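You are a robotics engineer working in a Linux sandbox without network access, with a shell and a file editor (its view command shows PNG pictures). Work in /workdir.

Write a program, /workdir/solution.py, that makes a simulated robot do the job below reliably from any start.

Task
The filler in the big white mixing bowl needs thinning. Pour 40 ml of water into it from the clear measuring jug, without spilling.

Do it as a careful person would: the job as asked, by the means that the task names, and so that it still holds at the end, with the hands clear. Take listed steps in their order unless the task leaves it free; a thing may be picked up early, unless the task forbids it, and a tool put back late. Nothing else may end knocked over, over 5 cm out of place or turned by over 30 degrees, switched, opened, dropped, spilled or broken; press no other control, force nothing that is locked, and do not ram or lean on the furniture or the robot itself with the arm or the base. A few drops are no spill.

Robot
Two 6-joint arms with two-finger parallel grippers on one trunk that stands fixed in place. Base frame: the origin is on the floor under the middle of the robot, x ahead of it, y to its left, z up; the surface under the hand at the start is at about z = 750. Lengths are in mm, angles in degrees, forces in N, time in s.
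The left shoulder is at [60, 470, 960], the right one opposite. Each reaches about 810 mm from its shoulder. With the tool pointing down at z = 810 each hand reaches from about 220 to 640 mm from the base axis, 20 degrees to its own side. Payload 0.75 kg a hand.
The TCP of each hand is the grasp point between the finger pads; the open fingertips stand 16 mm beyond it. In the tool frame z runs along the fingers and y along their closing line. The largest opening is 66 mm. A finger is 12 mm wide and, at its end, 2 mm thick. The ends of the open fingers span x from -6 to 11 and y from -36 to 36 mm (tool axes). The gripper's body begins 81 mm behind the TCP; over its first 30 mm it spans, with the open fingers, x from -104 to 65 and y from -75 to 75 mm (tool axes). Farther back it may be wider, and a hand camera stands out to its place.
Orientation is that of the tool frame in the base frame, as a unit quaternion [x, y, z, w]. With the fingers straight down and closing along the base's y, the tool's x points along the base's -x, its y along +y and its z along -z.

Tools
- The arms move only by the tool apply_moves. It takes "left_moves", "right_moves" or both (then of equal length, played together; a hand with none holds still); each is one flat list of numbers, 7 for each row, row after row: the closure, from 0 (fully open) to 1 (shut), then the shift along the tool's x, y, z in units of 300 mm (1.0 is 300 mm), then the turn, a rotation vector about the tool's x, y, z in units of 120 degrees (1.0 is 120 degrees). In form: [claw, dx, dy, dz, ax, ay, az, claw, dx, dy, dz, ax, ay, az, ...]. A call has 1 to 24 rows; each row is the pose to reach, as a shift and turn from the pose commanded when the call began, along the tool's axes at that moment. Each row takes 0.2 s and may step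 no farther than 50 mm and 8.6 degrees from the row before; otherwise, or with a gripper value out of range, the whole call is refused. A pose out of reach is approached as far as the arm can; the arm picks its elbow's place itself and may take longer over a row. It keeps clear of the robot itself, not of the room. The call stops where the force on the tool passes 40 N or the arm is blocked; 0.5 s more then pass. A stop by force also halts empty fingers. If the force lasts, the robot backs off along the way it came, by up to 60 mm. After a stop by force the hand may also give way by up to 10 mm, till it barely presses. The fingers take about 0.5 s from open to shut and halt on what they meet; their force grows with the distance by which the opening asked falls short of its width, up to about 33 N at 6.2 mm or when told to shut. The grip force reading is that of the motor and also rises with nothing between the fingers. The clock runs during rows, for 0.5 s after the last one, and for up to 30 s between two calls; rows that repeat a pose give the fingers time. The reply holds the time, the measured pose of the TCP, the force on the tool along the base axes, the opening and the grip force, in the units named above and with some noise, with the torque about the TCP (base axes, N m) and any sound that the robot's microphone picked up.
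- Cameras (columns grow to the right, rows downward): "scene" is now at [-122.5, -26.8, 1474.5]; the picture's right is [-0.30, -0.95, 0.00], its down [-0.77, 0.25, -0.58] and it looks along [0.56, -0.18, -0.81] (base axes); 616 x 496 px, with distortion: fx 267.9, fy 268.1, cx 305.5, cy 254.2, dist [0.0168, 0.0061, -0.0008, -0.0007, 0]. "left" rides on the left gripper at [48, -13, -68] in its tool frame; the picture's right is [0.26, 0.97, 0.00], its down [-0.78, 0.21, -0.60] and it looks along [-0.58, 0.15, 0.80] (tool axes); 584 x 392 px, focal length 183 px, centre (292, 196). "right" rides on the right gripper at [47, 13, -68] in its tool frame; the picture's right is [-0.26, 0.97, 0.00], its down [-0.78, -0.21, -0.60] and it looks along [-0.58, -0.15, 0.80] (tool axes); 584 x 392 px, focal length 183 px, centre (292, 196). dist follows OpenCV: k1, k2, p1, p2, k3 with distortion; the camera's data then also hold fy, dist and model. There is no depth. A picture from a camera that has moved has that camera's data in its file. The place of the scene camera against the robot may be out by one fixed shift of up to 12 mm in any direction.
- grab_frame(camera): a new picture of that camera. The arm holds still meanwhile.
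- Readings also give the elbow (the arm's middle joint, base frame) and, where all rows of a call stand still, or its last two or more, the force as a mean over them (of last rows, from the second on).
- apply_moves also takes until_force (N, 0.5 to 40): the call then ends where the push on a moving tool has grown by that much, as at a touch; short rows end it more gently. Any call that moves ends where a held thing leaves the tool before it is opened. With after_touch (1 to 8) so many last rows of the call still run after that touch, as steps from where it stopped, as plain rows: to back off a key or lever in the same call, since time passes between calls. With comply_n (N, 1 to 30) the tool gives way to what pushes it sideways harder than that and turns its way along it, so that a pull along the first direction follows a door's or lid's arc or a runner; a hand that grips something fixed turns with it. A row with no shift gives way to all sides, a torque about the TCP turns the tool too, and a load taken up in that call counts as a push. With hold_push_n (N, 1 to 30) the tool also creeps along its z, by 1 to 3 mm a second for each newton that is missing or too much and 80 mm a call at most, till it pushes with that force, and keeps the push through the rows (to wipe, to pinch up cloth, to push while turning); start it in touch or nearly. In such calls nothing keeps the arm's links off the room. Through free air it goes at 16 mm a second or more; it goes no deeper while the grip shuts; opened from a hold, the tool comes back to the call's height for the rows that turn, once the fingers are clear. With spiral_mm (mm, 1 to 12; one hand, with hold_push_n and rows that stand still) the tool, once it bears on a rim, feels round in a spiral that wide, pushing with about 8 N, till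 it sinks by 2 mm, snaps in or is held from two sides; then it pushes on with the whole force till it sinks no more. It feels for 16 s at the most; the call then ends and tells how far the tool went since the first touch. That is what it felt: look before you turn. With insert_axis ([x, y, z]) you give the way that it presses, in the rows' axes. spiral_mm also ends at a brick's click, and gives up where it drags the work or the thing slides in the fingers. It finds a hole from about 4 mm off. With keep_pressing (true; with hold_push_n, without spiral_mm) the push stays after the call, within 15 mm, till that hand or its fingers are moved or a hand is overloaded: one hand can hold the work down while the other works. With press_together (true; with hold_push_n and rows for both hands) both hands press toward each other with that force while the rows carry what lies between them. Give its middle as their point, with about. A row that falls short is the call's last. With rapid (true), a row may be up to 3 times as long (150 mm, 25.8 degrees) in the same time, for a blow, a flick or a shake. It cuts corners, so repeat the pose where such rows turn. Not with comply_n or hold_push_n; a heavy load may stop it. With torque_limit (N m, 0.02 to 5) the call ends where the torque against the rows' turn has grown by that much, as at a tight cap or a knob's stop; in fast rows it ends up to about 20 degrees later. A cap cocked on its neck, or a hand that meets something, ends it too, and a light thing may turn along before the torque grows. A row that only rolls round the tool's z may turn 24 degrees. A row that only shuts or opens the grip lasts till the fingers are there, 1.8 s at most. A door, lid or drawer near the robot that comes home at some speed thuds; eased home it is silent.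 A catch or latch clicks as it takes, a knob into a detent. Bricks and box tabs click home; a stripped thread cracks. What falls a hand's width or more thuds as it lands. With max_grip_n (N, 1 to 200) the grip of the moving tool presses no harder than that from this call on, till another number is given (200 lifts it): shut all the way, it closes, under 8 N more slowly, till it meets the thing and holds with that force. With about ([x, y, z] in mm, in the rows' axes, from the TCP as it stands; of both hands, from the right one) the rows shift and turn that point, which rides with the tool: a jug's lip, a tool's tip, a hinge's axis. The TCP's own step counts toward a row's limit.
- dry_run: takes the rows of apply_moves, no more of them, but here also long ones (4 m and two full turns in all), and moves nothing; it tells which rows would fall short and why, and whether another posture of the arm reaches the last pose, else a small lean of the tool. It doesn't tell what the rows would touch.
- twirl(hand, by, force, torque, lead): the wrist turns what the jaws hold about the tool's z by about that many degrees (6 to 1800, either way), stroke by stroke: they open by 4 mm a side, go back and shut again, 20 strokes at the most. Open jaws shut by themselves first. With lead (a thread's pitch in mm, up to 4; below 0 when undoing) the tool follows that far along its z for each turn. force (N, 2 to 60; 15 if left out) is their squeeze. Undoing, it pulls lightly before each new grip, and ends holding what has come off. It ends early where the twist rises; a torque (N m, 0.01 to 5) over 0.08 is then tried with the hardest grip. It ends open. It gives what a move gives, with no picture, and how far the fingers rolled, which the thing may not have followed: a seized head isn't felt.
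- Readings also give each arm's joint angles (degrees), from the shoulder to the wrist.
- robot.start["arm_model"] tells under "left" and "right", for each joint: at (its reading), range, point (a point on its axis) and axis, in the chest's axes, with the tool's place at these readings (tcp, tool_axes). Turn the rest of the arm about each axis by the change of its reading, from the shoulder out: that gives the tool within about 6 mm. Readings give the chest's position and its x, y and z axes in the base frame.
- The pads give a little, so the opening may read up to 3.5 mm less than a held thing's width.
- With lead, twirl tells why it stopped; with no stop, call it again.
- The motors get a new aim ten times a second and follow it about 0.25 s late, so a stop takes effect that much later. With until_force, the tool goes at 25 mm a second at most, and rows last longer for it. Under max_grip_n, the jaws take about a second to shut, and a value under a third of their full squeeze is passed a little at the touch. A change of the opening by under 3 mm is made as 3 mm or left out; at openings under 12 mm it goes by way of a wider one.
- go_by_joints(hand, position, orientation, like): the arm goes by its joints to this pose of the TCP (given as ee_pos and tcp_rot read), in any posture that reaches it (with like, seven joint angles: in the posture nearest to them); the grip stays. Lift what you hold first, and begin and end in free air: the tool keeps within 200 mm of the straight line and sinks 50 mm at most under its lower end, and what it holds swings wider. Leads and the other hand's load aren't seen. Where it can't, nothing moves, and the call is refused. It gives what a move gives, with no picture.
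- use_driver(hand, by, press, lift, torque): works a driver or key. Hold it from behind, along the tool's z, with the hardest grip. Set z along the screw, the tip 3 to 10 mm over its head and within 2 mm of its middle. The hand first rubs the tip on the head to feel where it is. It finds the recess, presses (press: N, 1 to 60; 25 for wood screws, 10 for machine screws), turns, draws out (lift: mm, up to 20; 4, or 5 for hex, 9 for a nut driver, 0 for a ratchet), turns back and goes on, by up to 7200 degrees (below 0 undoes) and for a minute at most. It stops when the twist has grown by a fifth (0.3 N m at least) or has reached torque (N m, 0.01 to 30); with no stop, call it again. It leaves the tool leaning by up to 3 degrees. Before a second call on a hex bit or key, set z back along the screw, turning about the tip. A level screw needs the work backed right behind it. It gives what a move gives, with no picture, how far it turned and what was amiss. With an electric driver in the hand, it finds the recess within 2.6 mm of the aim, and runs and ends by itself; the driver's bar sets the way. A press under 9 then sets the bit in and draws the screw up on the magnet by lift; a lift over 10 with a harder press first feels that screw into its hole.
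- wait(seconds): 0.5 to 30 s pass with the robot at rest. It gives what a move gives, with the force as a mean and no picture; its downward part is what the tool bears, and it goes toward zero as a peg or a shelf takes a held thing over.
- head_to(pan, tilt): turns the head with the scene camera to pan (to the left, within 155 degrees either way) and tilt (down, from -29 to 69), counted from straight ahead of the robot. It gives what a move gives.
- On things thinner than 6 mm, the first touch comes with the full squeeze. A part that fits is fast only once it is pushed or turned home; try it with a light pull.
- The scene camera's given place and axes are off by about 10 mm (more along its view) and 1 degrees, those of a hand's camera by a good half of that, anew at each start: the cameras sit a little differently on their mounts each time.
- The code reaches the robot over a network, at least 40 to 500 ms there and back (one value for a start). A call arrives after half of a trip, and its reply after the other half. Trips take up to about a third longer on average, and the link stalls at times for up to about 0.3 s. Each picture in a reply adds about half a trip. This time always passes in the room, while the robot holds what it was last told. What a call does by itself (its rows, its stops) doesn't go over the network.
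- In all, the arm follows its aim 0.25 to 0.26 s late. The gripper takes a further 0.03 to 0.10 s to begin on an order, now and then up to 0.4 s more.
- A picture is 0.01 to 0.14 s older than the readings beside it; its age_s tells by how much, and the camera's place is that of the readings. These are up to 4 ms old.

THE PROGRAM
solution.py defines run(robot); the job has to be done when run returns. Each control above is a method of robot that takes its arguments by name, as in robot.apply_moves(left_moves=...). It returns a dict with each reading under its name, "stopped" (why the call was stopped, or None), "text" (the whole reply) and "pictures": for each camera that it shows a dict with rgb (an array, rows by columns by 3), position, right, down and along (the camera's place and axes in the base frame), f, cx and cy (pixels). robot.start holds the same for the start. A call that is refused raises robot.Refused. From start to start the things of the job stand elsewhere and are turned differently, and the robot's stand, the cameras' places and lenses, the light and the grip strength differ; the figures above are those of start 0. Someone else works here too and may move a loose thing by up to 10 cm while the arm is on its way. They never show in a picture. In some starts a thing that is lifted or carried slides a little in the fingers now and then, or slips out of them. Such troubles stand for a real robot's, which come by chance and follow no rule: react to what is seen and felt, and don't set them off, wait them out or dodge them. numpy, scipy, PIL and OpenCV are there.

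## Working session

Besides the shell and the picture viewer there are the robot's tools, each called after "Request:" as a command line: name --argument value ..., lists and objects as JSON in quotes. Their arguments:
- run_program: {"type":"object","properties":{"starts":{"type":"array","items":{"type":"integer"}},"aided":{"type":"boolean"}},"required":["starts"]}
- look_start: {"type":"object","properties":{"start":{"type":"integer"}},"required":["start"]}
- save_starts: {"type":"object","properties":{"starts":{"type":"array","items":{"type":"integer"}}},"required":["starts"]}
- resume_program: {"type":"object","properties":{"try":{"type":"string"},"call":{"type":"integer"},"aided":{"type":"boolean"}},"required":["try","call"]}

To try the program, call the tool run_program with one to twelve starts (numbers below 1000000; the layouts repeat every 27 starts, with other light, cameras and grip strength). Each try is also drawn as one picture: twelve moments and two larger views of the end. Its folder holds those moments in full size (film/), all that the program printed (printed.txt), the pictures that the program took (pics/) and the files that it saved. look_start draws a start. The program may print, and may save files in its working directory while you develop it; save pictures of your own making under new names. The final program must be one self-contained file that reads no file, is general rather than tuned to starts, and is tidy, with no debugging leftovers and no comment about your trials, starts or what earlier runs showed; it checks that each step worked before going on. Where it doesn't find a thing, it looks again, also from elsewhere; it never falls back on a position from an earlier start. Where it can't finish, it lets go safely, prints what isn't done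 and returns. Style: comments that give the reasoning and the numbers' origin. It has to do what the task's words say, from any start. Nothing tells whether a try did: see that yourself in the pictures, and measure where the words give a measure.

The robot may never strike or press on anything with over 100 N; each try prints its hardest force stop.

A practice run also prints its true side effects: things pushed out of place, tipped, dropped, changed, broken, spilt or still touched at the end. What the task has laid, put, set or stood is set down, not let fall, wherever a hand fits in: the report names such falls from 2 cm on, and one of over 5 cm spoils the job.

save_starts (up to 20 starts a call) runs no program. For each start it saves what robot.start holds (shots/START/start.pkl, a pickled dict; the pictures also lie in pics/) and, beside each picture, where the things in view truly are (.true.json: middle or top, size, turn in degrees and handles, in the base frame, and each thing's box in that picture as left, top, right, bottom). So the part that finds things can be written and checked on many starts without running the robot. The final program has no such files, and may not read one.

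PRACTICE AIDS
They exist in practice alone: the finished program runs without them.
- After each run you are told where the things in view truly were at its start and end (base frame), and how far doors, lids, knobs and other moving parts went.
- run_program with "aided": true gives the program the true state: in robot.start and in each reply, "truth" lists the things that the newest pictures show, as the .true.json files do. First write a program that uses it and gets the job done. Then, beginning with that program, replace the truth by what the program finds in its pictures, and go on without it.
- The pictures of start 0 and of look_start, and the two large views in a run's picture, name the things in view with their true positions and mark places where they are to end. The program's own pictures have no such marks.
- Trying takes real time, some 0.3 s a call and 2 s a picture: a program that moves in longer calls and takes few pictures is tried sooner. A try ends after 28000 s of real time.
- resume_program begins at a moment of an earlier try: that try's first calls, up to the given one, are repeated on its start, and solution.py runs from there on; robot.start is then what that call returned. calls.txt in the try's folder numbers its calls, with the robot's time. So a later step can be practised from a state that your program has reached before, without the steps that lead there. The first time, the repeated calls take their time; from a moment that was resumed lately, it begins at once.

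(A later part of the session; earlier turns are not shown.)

View /workdir/dev/m.png

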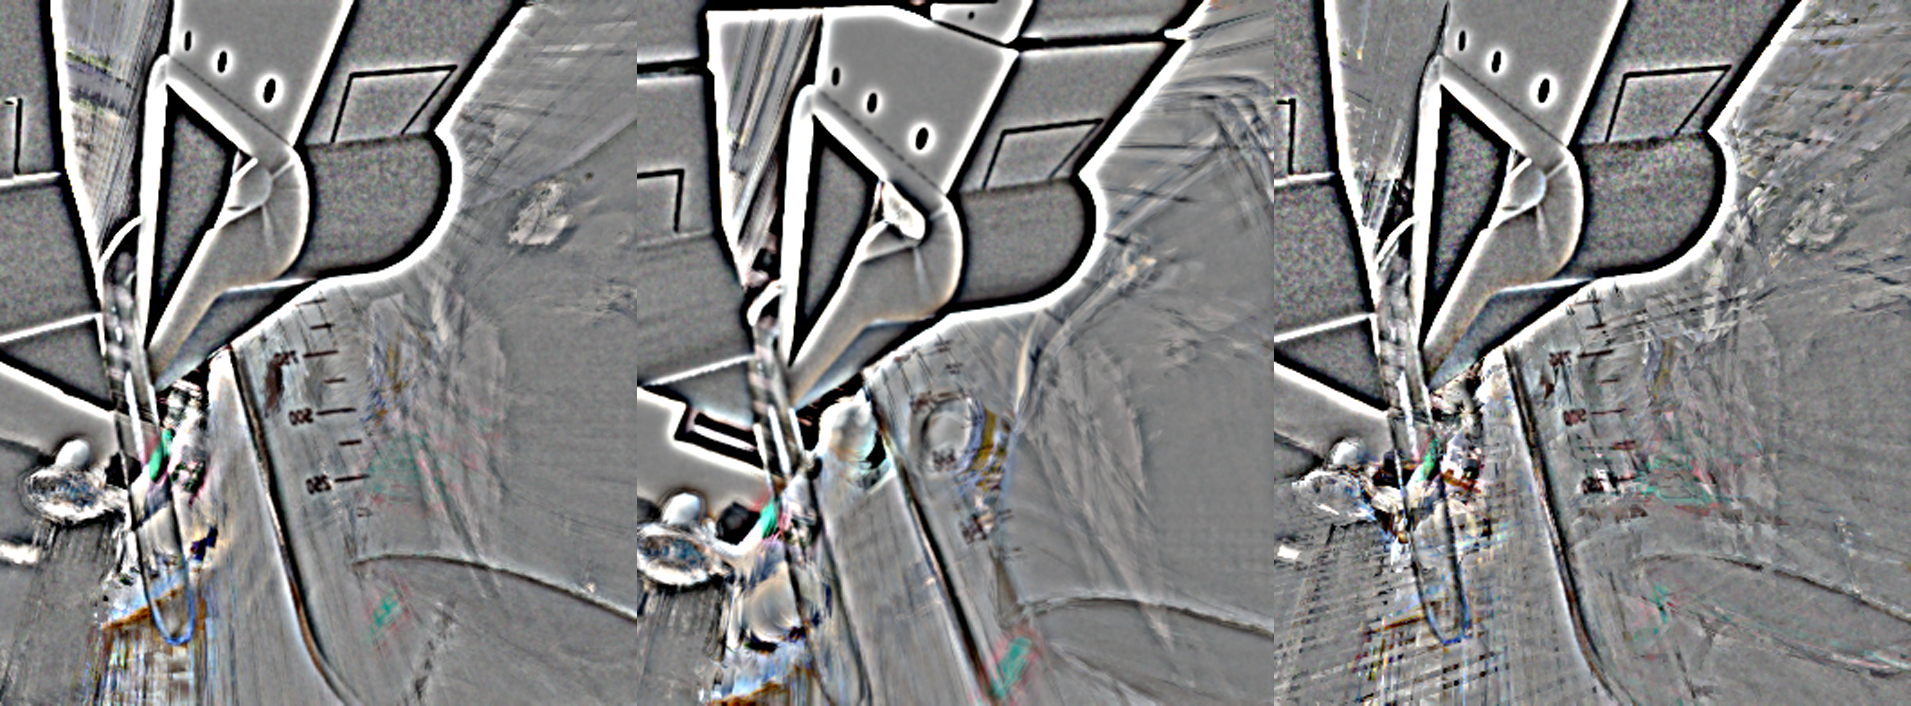

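```bash
cd /workdir; ls; ls dev; wc -l dev/*.py; cat dev/vis.py
```

```text
dev
pics
runs
shots
solution.py
start0
an.py
base.py
bundle.pkl
crop.py
debug.py
dv.py
e1.py
e2.py
e3.py
e4.py
e5.py
e6.py
e7.py
e8.py
f1.py
f2.py
g1.py
g2.py
geo.py
grid0.png
grid1.png
grid2.png
h1.py
h2.py
h3.py
h4.py
h5.py
h6.py
held.pkl
i1.py
i2.py
i3.py
job.py
job_old.py
m.png
m1.png
m2.png
m3.png
mock.py
mont.py
mont2.py
mt.py
over.pkl
paths.py
pre.pkl
shape.pkl
summ.py
t1.py
t2.py
t3.py
t4.py
t5.py
t6.py
t7.py
tip.py
vis.py
x1.py
x2.py
x3.py
x4.py
x5.py
z.png
z1.png
zoom.py
    28 dev/an.py
   101 dev/base.py
    11 dev/crop.py
    32 dev/debug.py
    35 dev/dv.py
    25 dev/e1.py
    40 dev/e2.py
    27 dev/e3.py
    22 dev/e4.py
    30 dev/e5.py
    17 dev/e6.py
    34 dev/e7.py
    16 dev/e8.py
    16 dev/f1.py
    15 dev/f2.py
    17 dev/g1.py
    53 dev/g2.py
    54 dev/geo.py
     7 dev/h1.py
    24 dev/h2.py
     9 dev/h3.py
    13 dev/h4.py
    14 dev/h5.py
    42 dev/h6.py
    13 dev/i1.py
     7 dev/i2.py
    12 dev/i3.py
   316 dev/job.py
   270 dev/job_old.py
    23 dev/mock.py
    10 dev/mont.py
    11 dev/mont2.py
     7 dev/mt.py
    33 dev/paths.py
    17 dev/summ.py
    18 dev/t1.py
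    27 dev/t2.py
     8 dev/t3.py
     7 dev/t4.py
    16 dev/t5.py
     8 dev/t6.py
     8 dev/t7.py
    61 dev/tip.py
   384 dev/vis.py
    28 dev/x1.py
    43 dev/x2.py
    47 dev/x3.py
    33 dev/x4.py
    11 dev/x5.py
    15 dev/zoom.py
  2115 total
import cv2
import numpy as np
from scipy.spatial.transform import Rotation

UP = np.array([0.0, 0.0, 1.0])
TABLE = 750.0


def unit(v):
    v = np.asarray(v, float)
    return v / np.linalg.norm(v, axis=-1, keepdims=True)


def level_dir(degrees):
    a = np.radians(degrees)
    return np.stack([np.cos(a), np.sin(a), 0 * a], -1)


def heading(v):
    return np.degrees(np.arctan2(v[1], v[0]))


def turn(vector):
    """Rotation matrix (or matrices) of a rotation vector in degrees."""
    return Rotation.from_rotvec(vector, degrees=True).as_matrix()


def turn_vector(matrix):
    return Rotation.from_matrix(matrix).as_rotvec(degrees=True)


def smooth(image, sigma):
    return cv2.GaussianBlur(image, (0, 0), sigma) if sigma else image


def sample(image, uv):
    return cv2.remap(image, uv.astype(np.float32), None, cv2.INTER_LINEAR, borderValue=0)


# name: (channel, slope per pixel that counts half, does the sign matter)
CUES = {"finger": ("plain", 0.03, True), "dark": ("table", 0.012, True), "line": ("light", 0.015, False),
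        "blue": ("blue", 0.005, True), "bright": ("light", 0.015, True), "tint": ("blue", 0.005, False), "red": ("red", 0.05, True)}


class Picture:
    def __init__(self, data, gap=5):
        left, _, right = np.linalg.svd([data["right"], data["down"], data["along"]])
        self.axes = left @ right
        self.eye = np.array(data["position"], float)
        self.focal = np.array([data["f"], data.get("fy", data["f"])])
        self.centre = np.array([data["cx"], data["cy"]]) - 0.5
        self.dist = data.get("dist", [0, 0])[:2]
        self.rgb = data["rgb"]
        red, green, blue = cv2.split(np.log(smooth(data["rgb"].astype(np.float32), 0.7) + 10))
        light = (red + green + blue) / 3
        disc = cv2.getStructuringElement(cv2.MORPH_ELLIPSE, (gap, gap))
        table = cv2.morphologyEx(light, cv2.MORPH_CLOSE, disc)
        redness = red - green
        self.lit = cv2.erode((table > np.percentile(table, 92) - 0.75).astype(np.float32), np.ones((gap, gap)))
        self.channels = {"plain": np.exp(light - np.percentile(light, 92)), "light": light, "table": table, "blue": smooth(green - blue, 0.7),
                         "red": smooth(redness, 0.4) - cv2.morphologyEx(smooth(redness, 1.0), cv2.MORPH_OPEN, np.ones((7, 7)))}
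        self.maps = {}

    def project(self, points):
        local = (points - self.eye) @ self.axes.T
        xy = local[..., :2] / np.maximum(local[..., 2:], 5)
        if any(self.dist):
            r2 = np.minimum((xy ** 2).sum(-1, keepdims=True), 3)
            xy = xy * (1 + self.dist[0] * r2 + self.dist[1] * r2 ** 2)
        return xy * self.focal + self.centre

    def slope(self, cue):
        if cue not in self.maps:
            channel = self.channels[CUES[cue][0]]
            if cue == "red":
                self.maps[cue] = channel - smooth(channel, 3)
            else:
                slope = np.dstack([cv2.Scharr(channel, -1, 1, 0), cv2.Scharr(channel, -1, 0, 1)]) / 32
                self.maps[cue] = slope * self.lit[..., None] if cue == "dark" else slope
        return self.maps[cue]

    def harmonics(self, cue, blur):
        if (cue, blur) not in self.maps:
            _, half, signed = CUES[cue]
            if blur:
                maps = [(k, smooth(m, blur) * max(1, blur)) for k, m in self.harmonics(cue, 0)]
            elif cue == "red":
                red = self.channels["red"].clip(0) ** 2
                red = red / (cv2.dilate(red, np.ones((3, 3))) + half ** 2)
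                maps = [(0, np.dstack([red - smooth(red, 8), 0 * red]))]
            else:
                slope = self.slope(cue)
                size = np.hypot(slope[..., 0], slope[..., 1])
                angle = np.arctan2(slope[..., 1], slope[..., 0])
                strength = size ** 2 / (cv2.dilate(size, np.ones((3, 3))) ** 2 + half ** 2)
                maps = [(k, np.dstack([np.cos(k * angle), np.sin(k * angle)]) * (w * strength)[..., None])
                        for k, w in zip((1, 3, 5) if signed else (2, 4, 6), (0.45, 0.35, 0.2))]
            self.maps[cue, blur] = maps
        return self.maps[cue, blur]


class Outline:
    """Short strokes: where they are, how they run, and what should be seen there."""

    def __init__(self):
        self.points, self.runs = np.zeros((0, 3)), np.zeros((0, 3))
        self.cues, self.parts, self.weights = np.zeros(0, "U8"), np.zeros(0, "U8"), np.zeros(0)

    def add(self, part, line, cue, weight=1.0):
        line = np.asarray(line, float)
        n = len(line) - 1
        self.points = np.vstack([self.points, (line[1:] + line[:-1]) / 2])
        self.runs = np.vstack([self.runs, np.diff(line, axis=0)])
        self.cues = np.append(self.cues, [cue] * n)
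        self.parts = np.append(self.parts, [part] * n)
        self.weights = np.append(self.weights, np.full(n, weight))


def normals(picture, model, state, outline):
    """Picture places of the strokes, and their unit normals toward the brighter (bluer) side."""
    uv = picture.project(model.place(state[None], outline, outline.points))[0]
    ahead = picture.project(model.place(state[None], outline, outline.points + 0.1 * outline.runs))[0]
    run = unit(ahead - uv + 1e-9)
    return uv, np.column_stack([-run[:, 1], run[:, 0]])


def support(picture, model, states, outline, blur, normal):
    """How well each stroke is borne out (-1 to 1), for each state."""
    uv = picture.project(model.place(states, outline, outline.points))
    angle = np.arctan2(normal[..., 1], normal[..., 0])
    result = np.zeros(uv.shape[:2])
    for cue in set(outline.cues):
        own = outline.cues == cue
        for k, image in picture.harmonics(cue, blur):
            value = sample(image, uv[:, own])
            result[:, own] += value[..., 0] * np.cos(k * angle[..., own]) + value[..., 1] * np.sin(k * angle[..., own])
    return result


def score(picture, model, state, blur=0.7):
    outline = model.outline(picture, state)
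    found = support(picture, model, state[None], outline, blur, normals(picture, model, state, outline)[1])[0]
    return float(found @ outline.weights), {str(part): round(float(found[outline.parts == part].mean()),2) for part in sorted(set(outline.parts))}


def search(picture, model, state, spread, rng, blurs=(4, 4, 4, 3, 3, 2, 2, 2, 1.3, 1.3, 1.3, 0.7, 0.7, 0.7), count=500):
    """Cross-entropy search: draw states, keep the best, draw again around those, on ever sharper maps."""
    weight = np.linalg.inv(model.prior)
    for blur in blurs:
        outline = model.outline(picture, state)
        states = rng.multivariate_normal(state, spread, count, method="cholesky")
        away = states - model.expected
        scores = support(picture, model, states, outline, blur, normals(picture, model, state, outline)[1]) @ outline.weights
        scores -= 0.5 * ((away @ weight) * away).sum(1)
        best = states[np.argsort(-scores)[:count // 12]]
        spread = 0.3 * spread + 0.7 * (best - state).T @ (best - state) / len(best)
        state = best.mean(0)
    return state


def edge_offsets(picture, outline, uv, normal, reach):
    """Distance along each stroke's normal to the nearest fitting edge, and how clear that edge is (0 to 1)."""
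    steps = np.arange(-3 * reach, 3 * reach + 0.1, 0.2)
    run = np.column_stack([normal[:, 1], -normal[:, 0]])
    offset, clear = np.zeros(len(uv)), np.zeros(len(uv))
    for cue in set(outline.cues):
        own = outline.cues == cue
        _, half, signed = CUES[cue]
        places = uv[own, None] + steps[:, None] * normal[own, None]
        value = np.mean([sample(picture.slope(cue), places + s * run[own, None]) for s in (-1.5, 0, 1.5)], 0)
        if cue != "red":
            across = (value * normal[own, None]).sum(-1)
            value = (across if signed else np.abs(across)) * across ** 2 / ((value ** 2).sum(-1) + 1e-12)
        strength = value.clip(0) / (np.abs(value) + half)
        peak = (value[:, 1:-1] > value[:, :-2]) & (value[:, 1:-1] >= value[:, 2:])
        merit = peak * strength[:, 1:-1] * np.exp(-0.5 * (steps[1:-1] / reach) ** 2)
        row, best = np.arange(own.sum()), merit.argmax(1) + 1
        before, at, after = (value[row, best + k] for k in (-1, 0, 1))
        offset[own] = steps[best] + 0.1 * (after - before) / np.maximum(2 * at - before - after, 1e-9)
        clear[own] = (merit.max(1) > 0) * strength[row, best] ** 2
    return offset * (clear > 0), clear


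def refine(picture, model, state, reaches=(2, 1.5, 1.2, 1, 1, 1)):
    """Robust least squares on the strokes' distances to the edges; gives the state and its covariance."""
    weight = np.linalg.inv(model.prior)
    nudge = 0.01 * np.sqrt(np.diag(model.prior))
    for reach in reaches:
        outline = model.outline(picture, state)
        uv, normal = normals(picture, model, state, outline)
        offset, clear = edge_offsets(picture, outline, uv, normal, reach)
        moved = picture.project(model.place(state + np.diag(nudge), outline, outline.points))
        jacobian = ((moved - uv) * normal).sum(-1).T / nudge
        change = np.zeros(len(state))
        for _ in range(4):
            miss = offset - jacobian @ change
            trust = outline.weights * clear / (1 + (miss / (0.5 * reach)) ** 2) ** 2 / 0.6 ** 2
            information = jacobian.T @ (trust[:, None] * jacobian) + weight
            change = np.linalg.solve(information, jacobian.T @ (trust * offset) - weight @ (state - model.expected))
        state = state + change
    return state, np.linalg.inv(information)


# Outline of one open fingertip as the hand camera sees it, in the tool frame; the other is its mirror image.
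FINGERTIP = np.array([(13.3, 44.6, -8), (9, 33, 15.6), (-1.5, 33, 15.6), (-8.5, 34.6, -8)])


class Fingers:
    """State: how far the camera truly sits from its stated place (3, camera axes) and how it is turned (3)."""

    def __init__(self, picture, tcp, tool, opening=66.0):
        self.picture, self.tcp, self.tool, self.opening = picture, tcp, tool, opening
        self.expected = np.zeros(6)
        self.prior = np.diag([4, 4, 9, 0.5, 0.5, 0.5]) ** 2

    def outline(self, picture, state):
        outline = Outline()
        for corners in (FINGERTIP.copy(), FINGERTIP[::-1] * [1, -1, 1]):
            corners[:, 1] -= np.sign(corners[:, 1]) * (66 - self.opening) / 2
            for start, end, pieces in zip(corners, corners[1:], (12, 4, 12)):
                outline.add("finger", np.linspace(start, end, pieces + 1) @ self.tool.T + self.tcp, "finger")
        return outline

    def place(self, states, outline, points):
        eye, axes = self.picture.eye, self.picture.axes
        local = (points - eye) @ axes.T - states[:, None, :3]
        return local @ turn(states[:, 3:]) @ axes + eye


SH = dict(r0=49.35, r1=59.2, wall=2.15, floor=4.0, rb=47.3, rc=48.6, zc=0.4, sp=10.5, spw=24.5, a0=66.3, a1=83.9, b1=75.8,
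          z1=20.5, z2=36.4, z3=51.9, z4=66.7, z5=80.8, z6=94.5, z7=107.7, z8=120.6, ha=5.6, hb=11.5, hp=2.55,
          hx0=-60., hz0=130.4, hx1=-72., hz1=130.8, hx2=-81.5, hz2=130., hx3=-91.5, hz3=123.5, hx4=-95., hz4=113., hx5=-94.3, hz5=100., hx6=-91.4, hz6=32., tail=25.3)
HEIGHT = 145.0
PIVOT = np.array([0, 0, 60.0])


def radius(z):
    return SH["r0"] + (SH["r1"] - SH["r0"]) * z / HEIGHT


def on_wall(angle, z, inset=0.0):
    angle, z = np.broadcast_arrays(angle, z)
    return level_dir(angle) * (radius(z) - inset)[:, None] + z[:, None] * UP


def spout(angle):
    w = np.clip(1 - np.abs((angle + 180) % 360 - 180) / SH["spw"], 0, 1)
    return SH["sp"] * w * w * (3 - 2 * w)


def resample(corners, pieces):
    corners = np.asarray(corners, float)
    return np.vstack([np.linspace(a, b, n, endpoint=False) for a, b, n in zip(corners, corners[1:], pieces)] + [corners[-1:]])


class Jug:
    """State: place of PIVOT (3), turn from the expected axes (3), water level on the axis, its slope in degrees (2)."""

    def __init__(self, picture, base, axes, level, spread, looks, camera_turn=0.0):
        self.axes, self.looks = axes, looks
        self.expected = np.r_[base + axes @ PIVOT, 0, 0, 0, level, 0, 0]
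        lever = np.zeros((9, 3))
        lever[:3] = np.cross(np.eye(3), self.expected[:3] - picture.eye).T * np.radians(1)
        lever[3:6] = np.eye(3)
        self.prior = np.diag(spread) ** 2 + camera_turn ** 2 * lever @ lever.T

    def pose(self, state):
        axes = turn(state[3:6]) @ self.axes
        return state[:3] - axes @ PIVOT, axes

    def place(self, states, outline, points):
        afloat = np.char.startswith(outline.parts, "water")
        local = np.repeat((points - PIVOT)[None], len(states), 0)
        local[:, afloat, 2] += states[:, 6:7] + np.tan(np.radians(states[:, 7:9])) @ points[afloat, :2].T
        return local @ (turn(states[:, 3:6]) @ self.axes).transpose(0, 2, 1) + states[:, None, :3]

    def outline(self, picture, state):
        base, axes = self.pose(state)
        eye = (picture.eye - base) @ axes
        facing = heading(eye)
        half = np.degrees(np.arccos(np.clip(radius(eye[2]) / np.hypot(*eye[:2]), -0.9, 0.95)))
        near = facing + np.linspace(-half, half, 25)
        far = facing + np.linspace(half, 360 - half, 31)
        whole = np.r_[near, far[1:]]
        z = np.linspace(4, 140, 21)
        surface = state[6] + radius(state[6]) * level_dir(whole)[:, :2] @ np.tan(np.radians(state[7:9]))
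        water = on_wall(whole, surface, SH["wall"]) * [1, 1, 0]
        rim = on_wall(whole, HEIGHT, -spout(whole))
        lines = {"side": [on_wall(facing + half, z), on_wall(facing - half, z[::-1])],
                 "water1": [water[:25]], "water2": [water[24:]],
                 "floor": [level_dir(near) * SH["rb"] + SH["floor"] * UP],
                 "base": [level_dir(near) * SH["rc"] + SH["zc"] * UP],
                 "rim1": [rim[:25][::-1]], "rim2": [rim[24:]]}
        beak = np.linspace(-24, 24, 9)
        lines["spout"] = [on_wall(beak, HEIGHT, -spout(beak))]
        path = resample([(SH[f"hx{i}"], 0, SH[f"hz{i}"]) for i in range(7)], (2, 2, 2, 2, 2, 10))
        run = unit(np.gradient(path, axis=0))
        out = np.cross(run, [0, 1, 0])
        side = unit(np.cross(run, eye - path))
        u, v, p = SH["ha"] * (side * out).sum(1), SH["hb"] * side[:, 1], SH["hp"]
        q = p / (p - 1)
        size = (np.abs(u) ** q + np.abs(v) ** q) ** (1 / q)
        bulge = (SH["ha"] * np.sign(u) * np.abs(u / size) ** (q - 1))[:, None] * out
        bulge[:, 1] += SH["hb"] * np.sign(v) * np.abs(v / size) ** (q - 1)
        tip = path[-1] + run[-1] * (SH["hz6"] - SH["tail"])
        lines["handle"] = [path + bulge, (path - bulge)[::-1],
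                           [path[-1] + bulge[-1], tip + 0.6 * bulge[-1], tip - 0.6 * bulge[-1], path[-1] - bulge[-1]]]
        marks = [SH[f"z{i}"] for i in range(1, 9)]
        lines["ticks"] = [on_wall(np.linspace(SH["a0"], SH["a1" if i % 2 else "b1"], 7 if i % 2 else 4), z) for i, z in enumerate(marks)]
        lines["figures"] = [on_wall(np.linspace(88, 104, 5), z) for z in marks[1::2]]
        outline = Outline()
        for part, cue, weight in self.looks:
            for line in lines[part]:
                outline.add(part, line, cue, weight)
        return outline


ABOVE = [("side", "dark", 1), ("water1", "dark", 0.7), ("water2", "dark", 1), ("base", "dark", 1), ("rim1", "dark", 0.5), ("rim2", "dark", 0.5)]
FACING = [("handle", "dark", 1), ("spout", "line", 1), ("ticks", "red", 0.5), ("figures", "red", 1)]


def calibrated(data, mount):
    picture = Picture(data)
    picture.eye = picture.eye + mount[:3] @ picture.axes
    picture.axes = turn(mount[3:]).T @ picture.axes
    return picture


BESIDE = [("side", "dark", 1), ("water1", "line", 0.5), ("water2", "line", 0.5), ("water1", "blue", 0.5), ("floor", "line", 0.5),
          ("handle", "dark", 1.5), ("handle", "line", 1), ("ticks", "red", 0.5), ("figures", "red", 0.5)]
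HELD = [("side", "dark", 0.5), ("water1", "blue", 1), ("water2", "blue", 0.7), ("water2", "line", 0.3), ("floor", "line", 0.5), ("floor", "tint", 0.5),
        ("ticks", "red", 1)]


class Bowl:
    """State: the middle of the rim (3)."""

    def __init__(self, middle, spread):
        self.expected = np.array(middle, float)
        self.prior = np.diag(spread) ** 2

    def outline(self, picture, state):
        ring = level_dir(np.linspace(0, 360, 49))
        outline = Outline()
        for cue in ("bright", "blue"):
            outline.add("outer", BW[0] * ring[::-1] - BW[2] * UP, cue)
            outline.add("inner", BW[1] * ring, cue)
        return outline

    def place(self, states, outline, points):
        return points + states[:, None]


BW = [122.5, 107., 1.]


def scan(picture, standing, middle, reach, tile=60, blur=1.3):
    """Places on the table around middle, best first, where the model standing(place) fits the picture."""
    def square(half, step):
        ticks = np.arange(-half, half + 1, step)
        return np.stack(np.meshgrid(ticks, ticks), -1).reshape(-1, 2)

    found, grid = [], square(tile / 2, 4)
    for place in middle[:2] + square(reach, tile):
        model = standing(place)
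        outline = model.outline(picture, model.expected)
        states = np.tile(model.expected, (len(grid), 1))
        states[:, :2] += grid
        scores = support(picture, model, states, outline, blur, normals(picture, model, model.expected, outline)[1]) @ outline.weights
        found.append((scores.max(), tuple(states[scores.argmax(), :2])))
    return [(merit, np.array(place)) for merit, place in sorted(found, reverse=True)]


class Fit:
    """The best of a few searches for a model in a picture."""

    def __init__(self, picture, model, rng, widest=8, tries=2):
        blurs = [b for b in (8, 8, 6, 6, 4, 4, 4, 3, 3, 2, 2, 2, 1.3, 1.3, 1.3, 0.7, 0.7) if b <= widest]
        self.model, self.merit = model, -np.inf
        for _ in range(tries):
            state, spread = refine(picture, model, search(picture, model, model.expected, model.prior, rng, blurs))
            merit, parts = score(picture, model, state)
            if merit > self.merit:
                self.state, self.spread, self.merit, self.parts = state, spread, merit, parts
```

```bash
cd /workdir; cat dev/job.py
```

```text
WRIST = 199.8
SHOULDER = np.array([60.0, -470.0, 960.0])
CAMERA = {"left": np.array([47.5, -12.7, -67.3]), "right": np.array([47.5, 12.6, -68.2])}
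DOWN = np.diag([-1.0, 1.0, -1.0])
PARK = {"left": np.array([330.0, 380.0, 1090.0]), "right": np.array([330.0, -420.0, 1090.0])}
BAR = np.array([-94.0, 0.0, 103.0])
LIP = np.array([69.5, 0.0, 145.0])
RIM = 831.0


class Trouble(Exception):
    """A step did not work."""


class Blocked(Trouble):
    """A move was stopped."""


def frame(z, x):
    z = unit(z)
    x = unit(x - z * (x @ z))
    return np.column_stack([x, np.cross(z, x), z])


def wrist(tcp, tool):
    return tcp - WRIST * tool[:, 2]


def drawn_in(tcp, tool, reach=550):
    """The pose, shifted level toward the right shoulder as far as is needed to keep the wrist within reach."""
    out = wrist(tcp, tool) - SHOULDER
    excess = np.hypot(*out[:2]) - np.sqrt(reach ** 2 - out[2] ** 2)
    return tcp - max(excess, 0) * level_dir(heading(out)), tool


def jug_axes(spout, tilt=0.0):
    return turn(spout * UP) @ turn([0, tilt, 0])


def lean(axes):
    return np.degrees(np.arccos(np.clip(axes[2, 2], -1, 1)))


class Arm:
    def __init__(self, robot, side):
        self.robot, self.side, self.claw = robot, side, 0.0
        self.note(robot.start)
        self.let_be()

    def note(self, reply):
        self.tcp = np.array(reply[self.side + "_ee_pos"], float)
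        self.tool = Rotation.from_quat(reply[self.side + "_tcp_rot"]).as_matrix()
        self.opening = reply[self.side + "_gripper_width"]
        self.force = np.array(reply[self.side + "_wrist_force"], float)
        self.time = reply["time"]

    def let_be(self):
        self.aim_tcp, self.aim_tool = self.tcp, self.tool
        self.droop, self.twist = np.zeros(3), np.eye(3)

    def rest(self, seconds):
        self.note(self.robot.wait(seconds=seconds))

    def play(self, poses, **options):
        for first in range(0, len(poses), 24):
            rows = []
            for tcp, tool in poses[first:first + 24]:
                rows += [self.claw, *(tcp - self.aim_tcp) @ self.aim_tool / 300, *turn_vector(self.aim_tool.T @ tool) / 120]
            reply = self.robot.apply_moves(**{self.side + "_moves": [float(v) for v in rows]}, **options)
            self.note(reply)
            self.aim_tcp, self.aim_tool = tcp, tool
            if reply["stopped"]:
                self.let_be()
                raise Blocked(f"the {self.side} arm was stopped: {reply['stopped']}")

    def glide(self, centre, tool, step, swing, hold=1, **options):
        start, change = wrist(self.aim_tcp, self.aim_tool), turn_vector(tool @ self.aim_tool.T)
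        count = int(max(np.linalg.norm(centre - start) / step, np.linalg.norm(change) / swing)) + 1
        poses = []
        for part in np.linspace(0, 1, count + 1)[1:]:
            axes = turn(part * change) @ self.aim_tool
            poses.append((start + part * (centre - start) + WRIST * axes[:, 2], axes))
        self.play(poses + poses[-1:] * hold, **options)

    def go(self, tcp, tool, step=15, swing=3, rounds=2, within=4):
        centre = wrist(tcp, tool)
        self.glide(centre + self.droop, self.twist @ tool, step, swing)
        for _ in range(rounds):
            if np.linalg.norm(tcp - self.tcp) < within and np.linalg.norm(turn_vector(tool @ self.tool.T)) < within / 4:
                break
            self.droop = self.droop + 0.8 * (centre - wrist(self.tcp, self.tool))
            self.twist = turn(0.8 * turn_vector(tool @ self.tool.T)) @ self.twist
            self.glide(centre + self.droop, self.twist @ tool, 5, 1)

    def set_jaws(self, opening):
        self.claw = 1 - opening / 66
        self.play([(self.aim_tcp, self.aim_tool)] * 3)

    def look_from(self, target, bearing, elevation, distance, off=14, **pace):
        away = turn(bearing * UP) @ turn([0, -elevation, 0])[:, 0]
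        tool = frame(-away, -UP) @ turn([0, off, 0])
        self.go(*drawn_in(target + distance * away - tool @ CAMERA[self.side], tool, 565), **pace)

    def park(self):
        self.go(PARK[self.side], DOWN, step=30, swing=5, rounds=0)


GAUGE = [("side", "dark", 1), ("water1", "blue", 1), ("water1", "line", 0.5), ("water2", "blue", 0.5), ("water2", "line", 0.5), ("floor", "line", 0.5), ("floor", "tint", 0.5),
         ("base", "dark", 0.5), ("handle", "dark", 1), ("handle", "line", 0.5), ("ticks", "red", 0.7), ("figures", "red", 0.7)]
VIEWS = ((0, 38, 255), (-18, 30, 215), (0, 29, 215), (18, 30, 215), (8, 40, 205), (-8, 35, 200))
PITCH = 28


def volume(level):
    low, high = 47.84 + 10.03 * 3.67 / 145, 47.84 + 10.03 * level / 145
    return np.pi * (high ** 3 - low ** 3) / (3 * 10.03 / 145) / 1000


def capacity(tilt):
    z = np.linspace(3.67, 145, 200)
    r = 47.84 + 10.03 * z / 145
    c = np.clip(((z - 145) / np.tan(np.radians(tilt))[:, None] + 67) / r, -1, 1)
    return (r * r * (np.arccos(c) - c * np.sqrt(1 - c * c))).mean(1) * (145 - 3.67) / 1000


TILTS = np.arange(85, 5, -0.25)
CAPACITY = capacity(TILTS)


def brim_tilt(water):
    return np.interp(water, CAPACITY, TILTS)


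class Job:
    def __init__(self, robot):
        self.robot, self.rng = robot, np.random.default_rng(0)
        self.left, self.right = Arm(robot, "left"), Arm(robot, "right")
        self.mount, self.level, self.calibrated = np.zeros(6), 35.0, False

    def picture(self, camera):
        data = self.robot.grab_frame(camera=camera)["pictures"][camera]
        if camera == "right":
            return calibrated(data, self.mount)
        return Picture(data, gap=3 if camera == "scene" else 5)

    def spot_bowl(self, picture, middle, reach):
        place = scan(picture, lambda place: Bowl([*place, RIM], [5, 5, 1]), middle, reach)[0][1]
        start = np.r_[place, RIM]
        model = Bowl(start, np.full(3, 4.0))
        model.prior += np.outer(start - picture.eye, start - picture.eye) * 0.04 ** 2
        return Fit(picture, model, self.rng, widest=2)

    def survey(self):
        self.left.go(PARK["left"], DOWN, step=30, swing=5, rounds=0)
        self.right.park()
        self.robot.head_to(pan=-4, tilt=50)
        picture = self.picture("scene")
        self.bowl = self.spot_bowl(picture, np.array([600.0, -80.0]), 300).state
        found = scan(picture, lambda place: Jug(picture, np.r_[place, TABLE], np.eye(3), 35, np.ones(9), ABOVE), np.array([400.0, -50.0]), 300)
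        return found[0][1]

    def overview(self, place):
        arm = self.right
        arm.claw = 0.0
        arm.look_from(np.r_[place, TABLE + 70], 200, 55, 290, off=17, step=30, swing=5, rounds=1, within=10)
        picture = self.picture("right")
        if not self.calibrated:
            fingers = Fit(picture, Fingers(picture, arm.tcp, arm.tool, arm.opening), self.rng)
            self.mount, self.calibrated = fingers.state, True
            picture.eye = picture.eye + fingers.state[:3] @ picture.axes
            picture.axes = turn(fingers.state[3:]).T @ picture.axes
        place = scan(picture, lambda place: Jug(picture, np.r_[place, TABLE], np.eye(3), self.level, np.ones(9), ABOVE), place, 120, blur=3)[0][1]
        body = Fit(picture, Jug(picture, np.r_[place, TABLE], np.eye(3), self.level, [8, 8, 5, .3, .3, .1, 8, .05, .05], ABOVE, 2.0), self.rng, widest=6)
        base, axes = body.model.pose(body.state)
        spread = [2, 2, 2, .3, .3, 3, 2, .05, .05]
        turned = [Jug(picture, base, axes @ jug_axes(a), body.state[6], spread, FACING) for a in range(0, 360, 3)]
        merits = [score(picture, model, model.expected, 1.3)[0] for model in turned]
        axes = turned[np.argmax(merits)].axes
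        return Fit(picture, Jug(picture, base, axes, body.state[6], spread, ABOVE + FACING, 0.5), self.rng, widest=3)

    def plan_grip(self, base, spout):
        handle = base + jug_axes(spout) @ BAR
        self.side = 1 if level_dir(spout + 90) @ (handle - SHOULDER) > 0 else -1
        c, s = np.cos(np.radians(PITCH)), np.sin(np.radians(PITCH))
        self.hand_axes = frame(np.array([0, self.side * c, -s]), -UP)
        self.hand_place = BAR + 14 * self.hand_axes[:, 2]

    def hand(self, base, axes, back=0.0):
        tool = axes @ self.hand_axes
        return base + axes @ self.hand_place - back * tool[:, 2], tool

    def jug(self):
        axes = self.right.tool @ self.hand_axes.T
        return self.right.tcp - axes @ self.hand_place, axes

    def gauge(self, seen):
        base, axes = seen.model.pose(seen.state)
        spout = heading(axes[:, 0])
        self.plan_grip(base, spout)
        base, axes, level = np.r_[base[:2], TABLE], jug_axes(spout), seen.state[6]
        spread, wobble, levels = [10, 10, 10, .3, .3, 3, 3, .05, .05], 2.5, []
        for aside, elevation, distance in VIEWS:
            self.right.look_from(base + 33 * UP, spout - 90 * self.side + aside, elevation, distance, step=20, swing=4, rounds=1, within=8)
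            picture = self.picture("right")
            seen = Fit(picture, Jug(picture, base, axes, level, spread, GAUGE, wobble), self.rng)
            base, axes = seen.model.pose(seen.state)
            levels.append(seen.state[6])
            spread, wobble, level = [4, 4, 4, .5, .5, 1.5, 2, .05, .05], 1.0, np.median(levels)
        self.level = level
        return seen

    def take(self, seen):
        arm = self.right
        base, axes = seen.model.pose(seen.state)
        arm.claw = 1 - 30 / 66
        arm.go(*self.hand(base, axes, 140), step=20, swing=4, rounds=0)
        spread, wobble = [6, 6, 6, .5, .5, 2, 1, .05, .05], 1.5
        for back in (90, 55, 55, 55):
            arm.go(*self.hand(base, axes, back), step=12, rounds=3, within=3)
            picture = self.picture("right")
            seen = Fit(picture, Jug(picture, base, axes, self.level, spread, BESIDE, wobble), self.rng)
            base, axes = seen.model.pose(seen.state)
            spread, wobble = [3, 3, 3, .5, .5, 1, 1, .05, .05], 0.5
            if back == 55 and np.linalg.norm(self.hand(base, axes, back)[0] - arm.tcp) < 4:
                break
        arm.go(*self.hand(base, axes, 25), step=8, rounds=1, within=4)
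        arm.go(*self.hand(base, axes), step=8, rounds=2, within=3)
        arm.set_jaws(0)
        self.home = base, axes
        self.hand_axes, self.hand_place = axes.T @ arm.tool, (arm.tcp - base) @ axes

    def carry(self, base, axes, **pace):
        self.right.go(*self.hand(base, axes), **pace)

    def swing_over(self, *there):
        """Where the hand must pass from one side of the forearm to the other, it does so high and far out."""
        here = self.right.tcp, self.right.tool
        outward = [(wrist(*pose) - SHOULDER) * [1, 1, 0] for pose in (here, there)]
        if np.cross(outward[0], here[1][:, 2])[2] * np.cross(outward[1], there[1][:, 2])[2] < 0:
            bearing = heading(outward[0] + outward[1])
            tool = jug_axes(bearing - 90 * self.side) @ self.hand_axes
            self.right.go(SHOULDER + 470 * level_dir(bearing) + 175 * UP + WRIST * tool[:, 2], tool, step=20, swing=4, rounds=0)
        self.right.go(*there, step=20, swing=4, rounds=0)

    def lift(self):
        base, axes = self.home
        self.carry(base + 30 * UP, axes, step=6, rounds=1, within=8)
        self.right.go(*drawn_in(*self.hand(base + 140 * UP, axes)), rounds=1, within=10)

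    def pour_pose(self, tilt, rise=0.0):
        """The wrist stays where it brings the lip over the bowl at 65 degrees."""
        outward = heading(self.bowl - SHOULDER)
        axes = jug_axes(outward - 70 * self.side, 65)
        centre = wrist(*self.hand(np.r_[self.bowl[:2], RIM + 90] - axes @ LIP, axes))
        reach = np.sqrt(552 ** 2 - (centre[2] + 20 - SHOULDER[2]) ** 2)
        self.short = max(np.linalg.norm((centre - SHOULDER)[:2]) - reach, 0)
        tool = jug_axes(outward - 70 * self.side, tilt) @ self.hand_axes
        return centre - self.short * level_dir(outward) + rise * UP + WRIST * tool[:, 2], tool

    def tilt(self):
        return lean(self.jug()[1])

    def dip(self, over, dwell):
        arm = self.right
        brim = brim_tilt(volume(self.level))
        self.swing_over(*self.pour_pose(15, 40))
        arm.go(*self.pour_pose(40, 30), rounds=1, within=10)
        arm.go(*self.pour_pose(brim - 13), swing=2, rounds=2, within=6)
        self.spot_bowl(self.picture("scene"), self.bowl, 120)
        centre, axis = wrist(arm.aim_tcp, arm.aim_tool), self.jug()[1][:, 1]
        for goal in (brim - 10, brim - 7.5):
            arm.glide(centre, turn(axis * (goal - self.tilt())) @ arm.aim_tool, 5, 0.7, 3)
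        arm.rest(0.5)
        trace = [(arm.time, self.tilt())]
        arm.glide(centre, turn(axis * (brim + over - self.tilt())) @ arm.aim_tool, 5, 0.8, 0)
        trace.append((arm.time, self.tilt()))
        self.at_peak(dwell)
        trace.append((arm.time, self.tilt()))
        arm.glide(centre, turn(axis * -11.9) @ arm.aim_tool, 5, 1.5, 0)
        trace.append((arm.time, self.tilt()))
        self.after_dip()
        arm.go(*self.pour_pose(45, 35), swing=2, rounds=1, within=12)
        arm.go(*self.pour_pose(15, 40), rounds=0)
        return brim, trace

    def at_peak(self, dwell):
        if dwell: self.right.rest(dwell)

    def after_dip(self):
        self.picture("right")

    def put_back(self):
        arm = self.right
        base, axes = self.home
        grip_height = self.hand(base, axes)[0][2]
        hanging = axes @ turn([0, -4, 0])
        base = base + (axes - hanging) @ BAR
        self.swing_over(*drawn_in(*self.hand(base + 140 * UP, hanging)))
        self.carry(base + 70 * UP, hanging, rounds=2, within=6)
        self.carry(base + 40 * UP, hanging, step=10, rounds=0)
        for _ in range(3):
            try:
                arm.glide(wrist(arm.aim_tcp, arm.aim_tool) - (arm.tcp[2] - grip_height + 30) * UP, arm.aim_tool, 5, 3, 0, until_force=7)
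            except Blocked:
                pass
            self.touched(arm.tcp[2] - grip_height)
            if arm.tcp[2] < grip_height + 10:
                break
        arm.set_jaws(30)
        arm.go(arm.tcp - 60 * arm.tool[:, 2], arm.tool, step=8, rounds=0)
        arm.go(arm.tcp - 40 * arm.tool[:, 2] + 70 * UP, arm.tool, step=20, rounds=0)

    def touched(self, height):
        self.picture("right")
```

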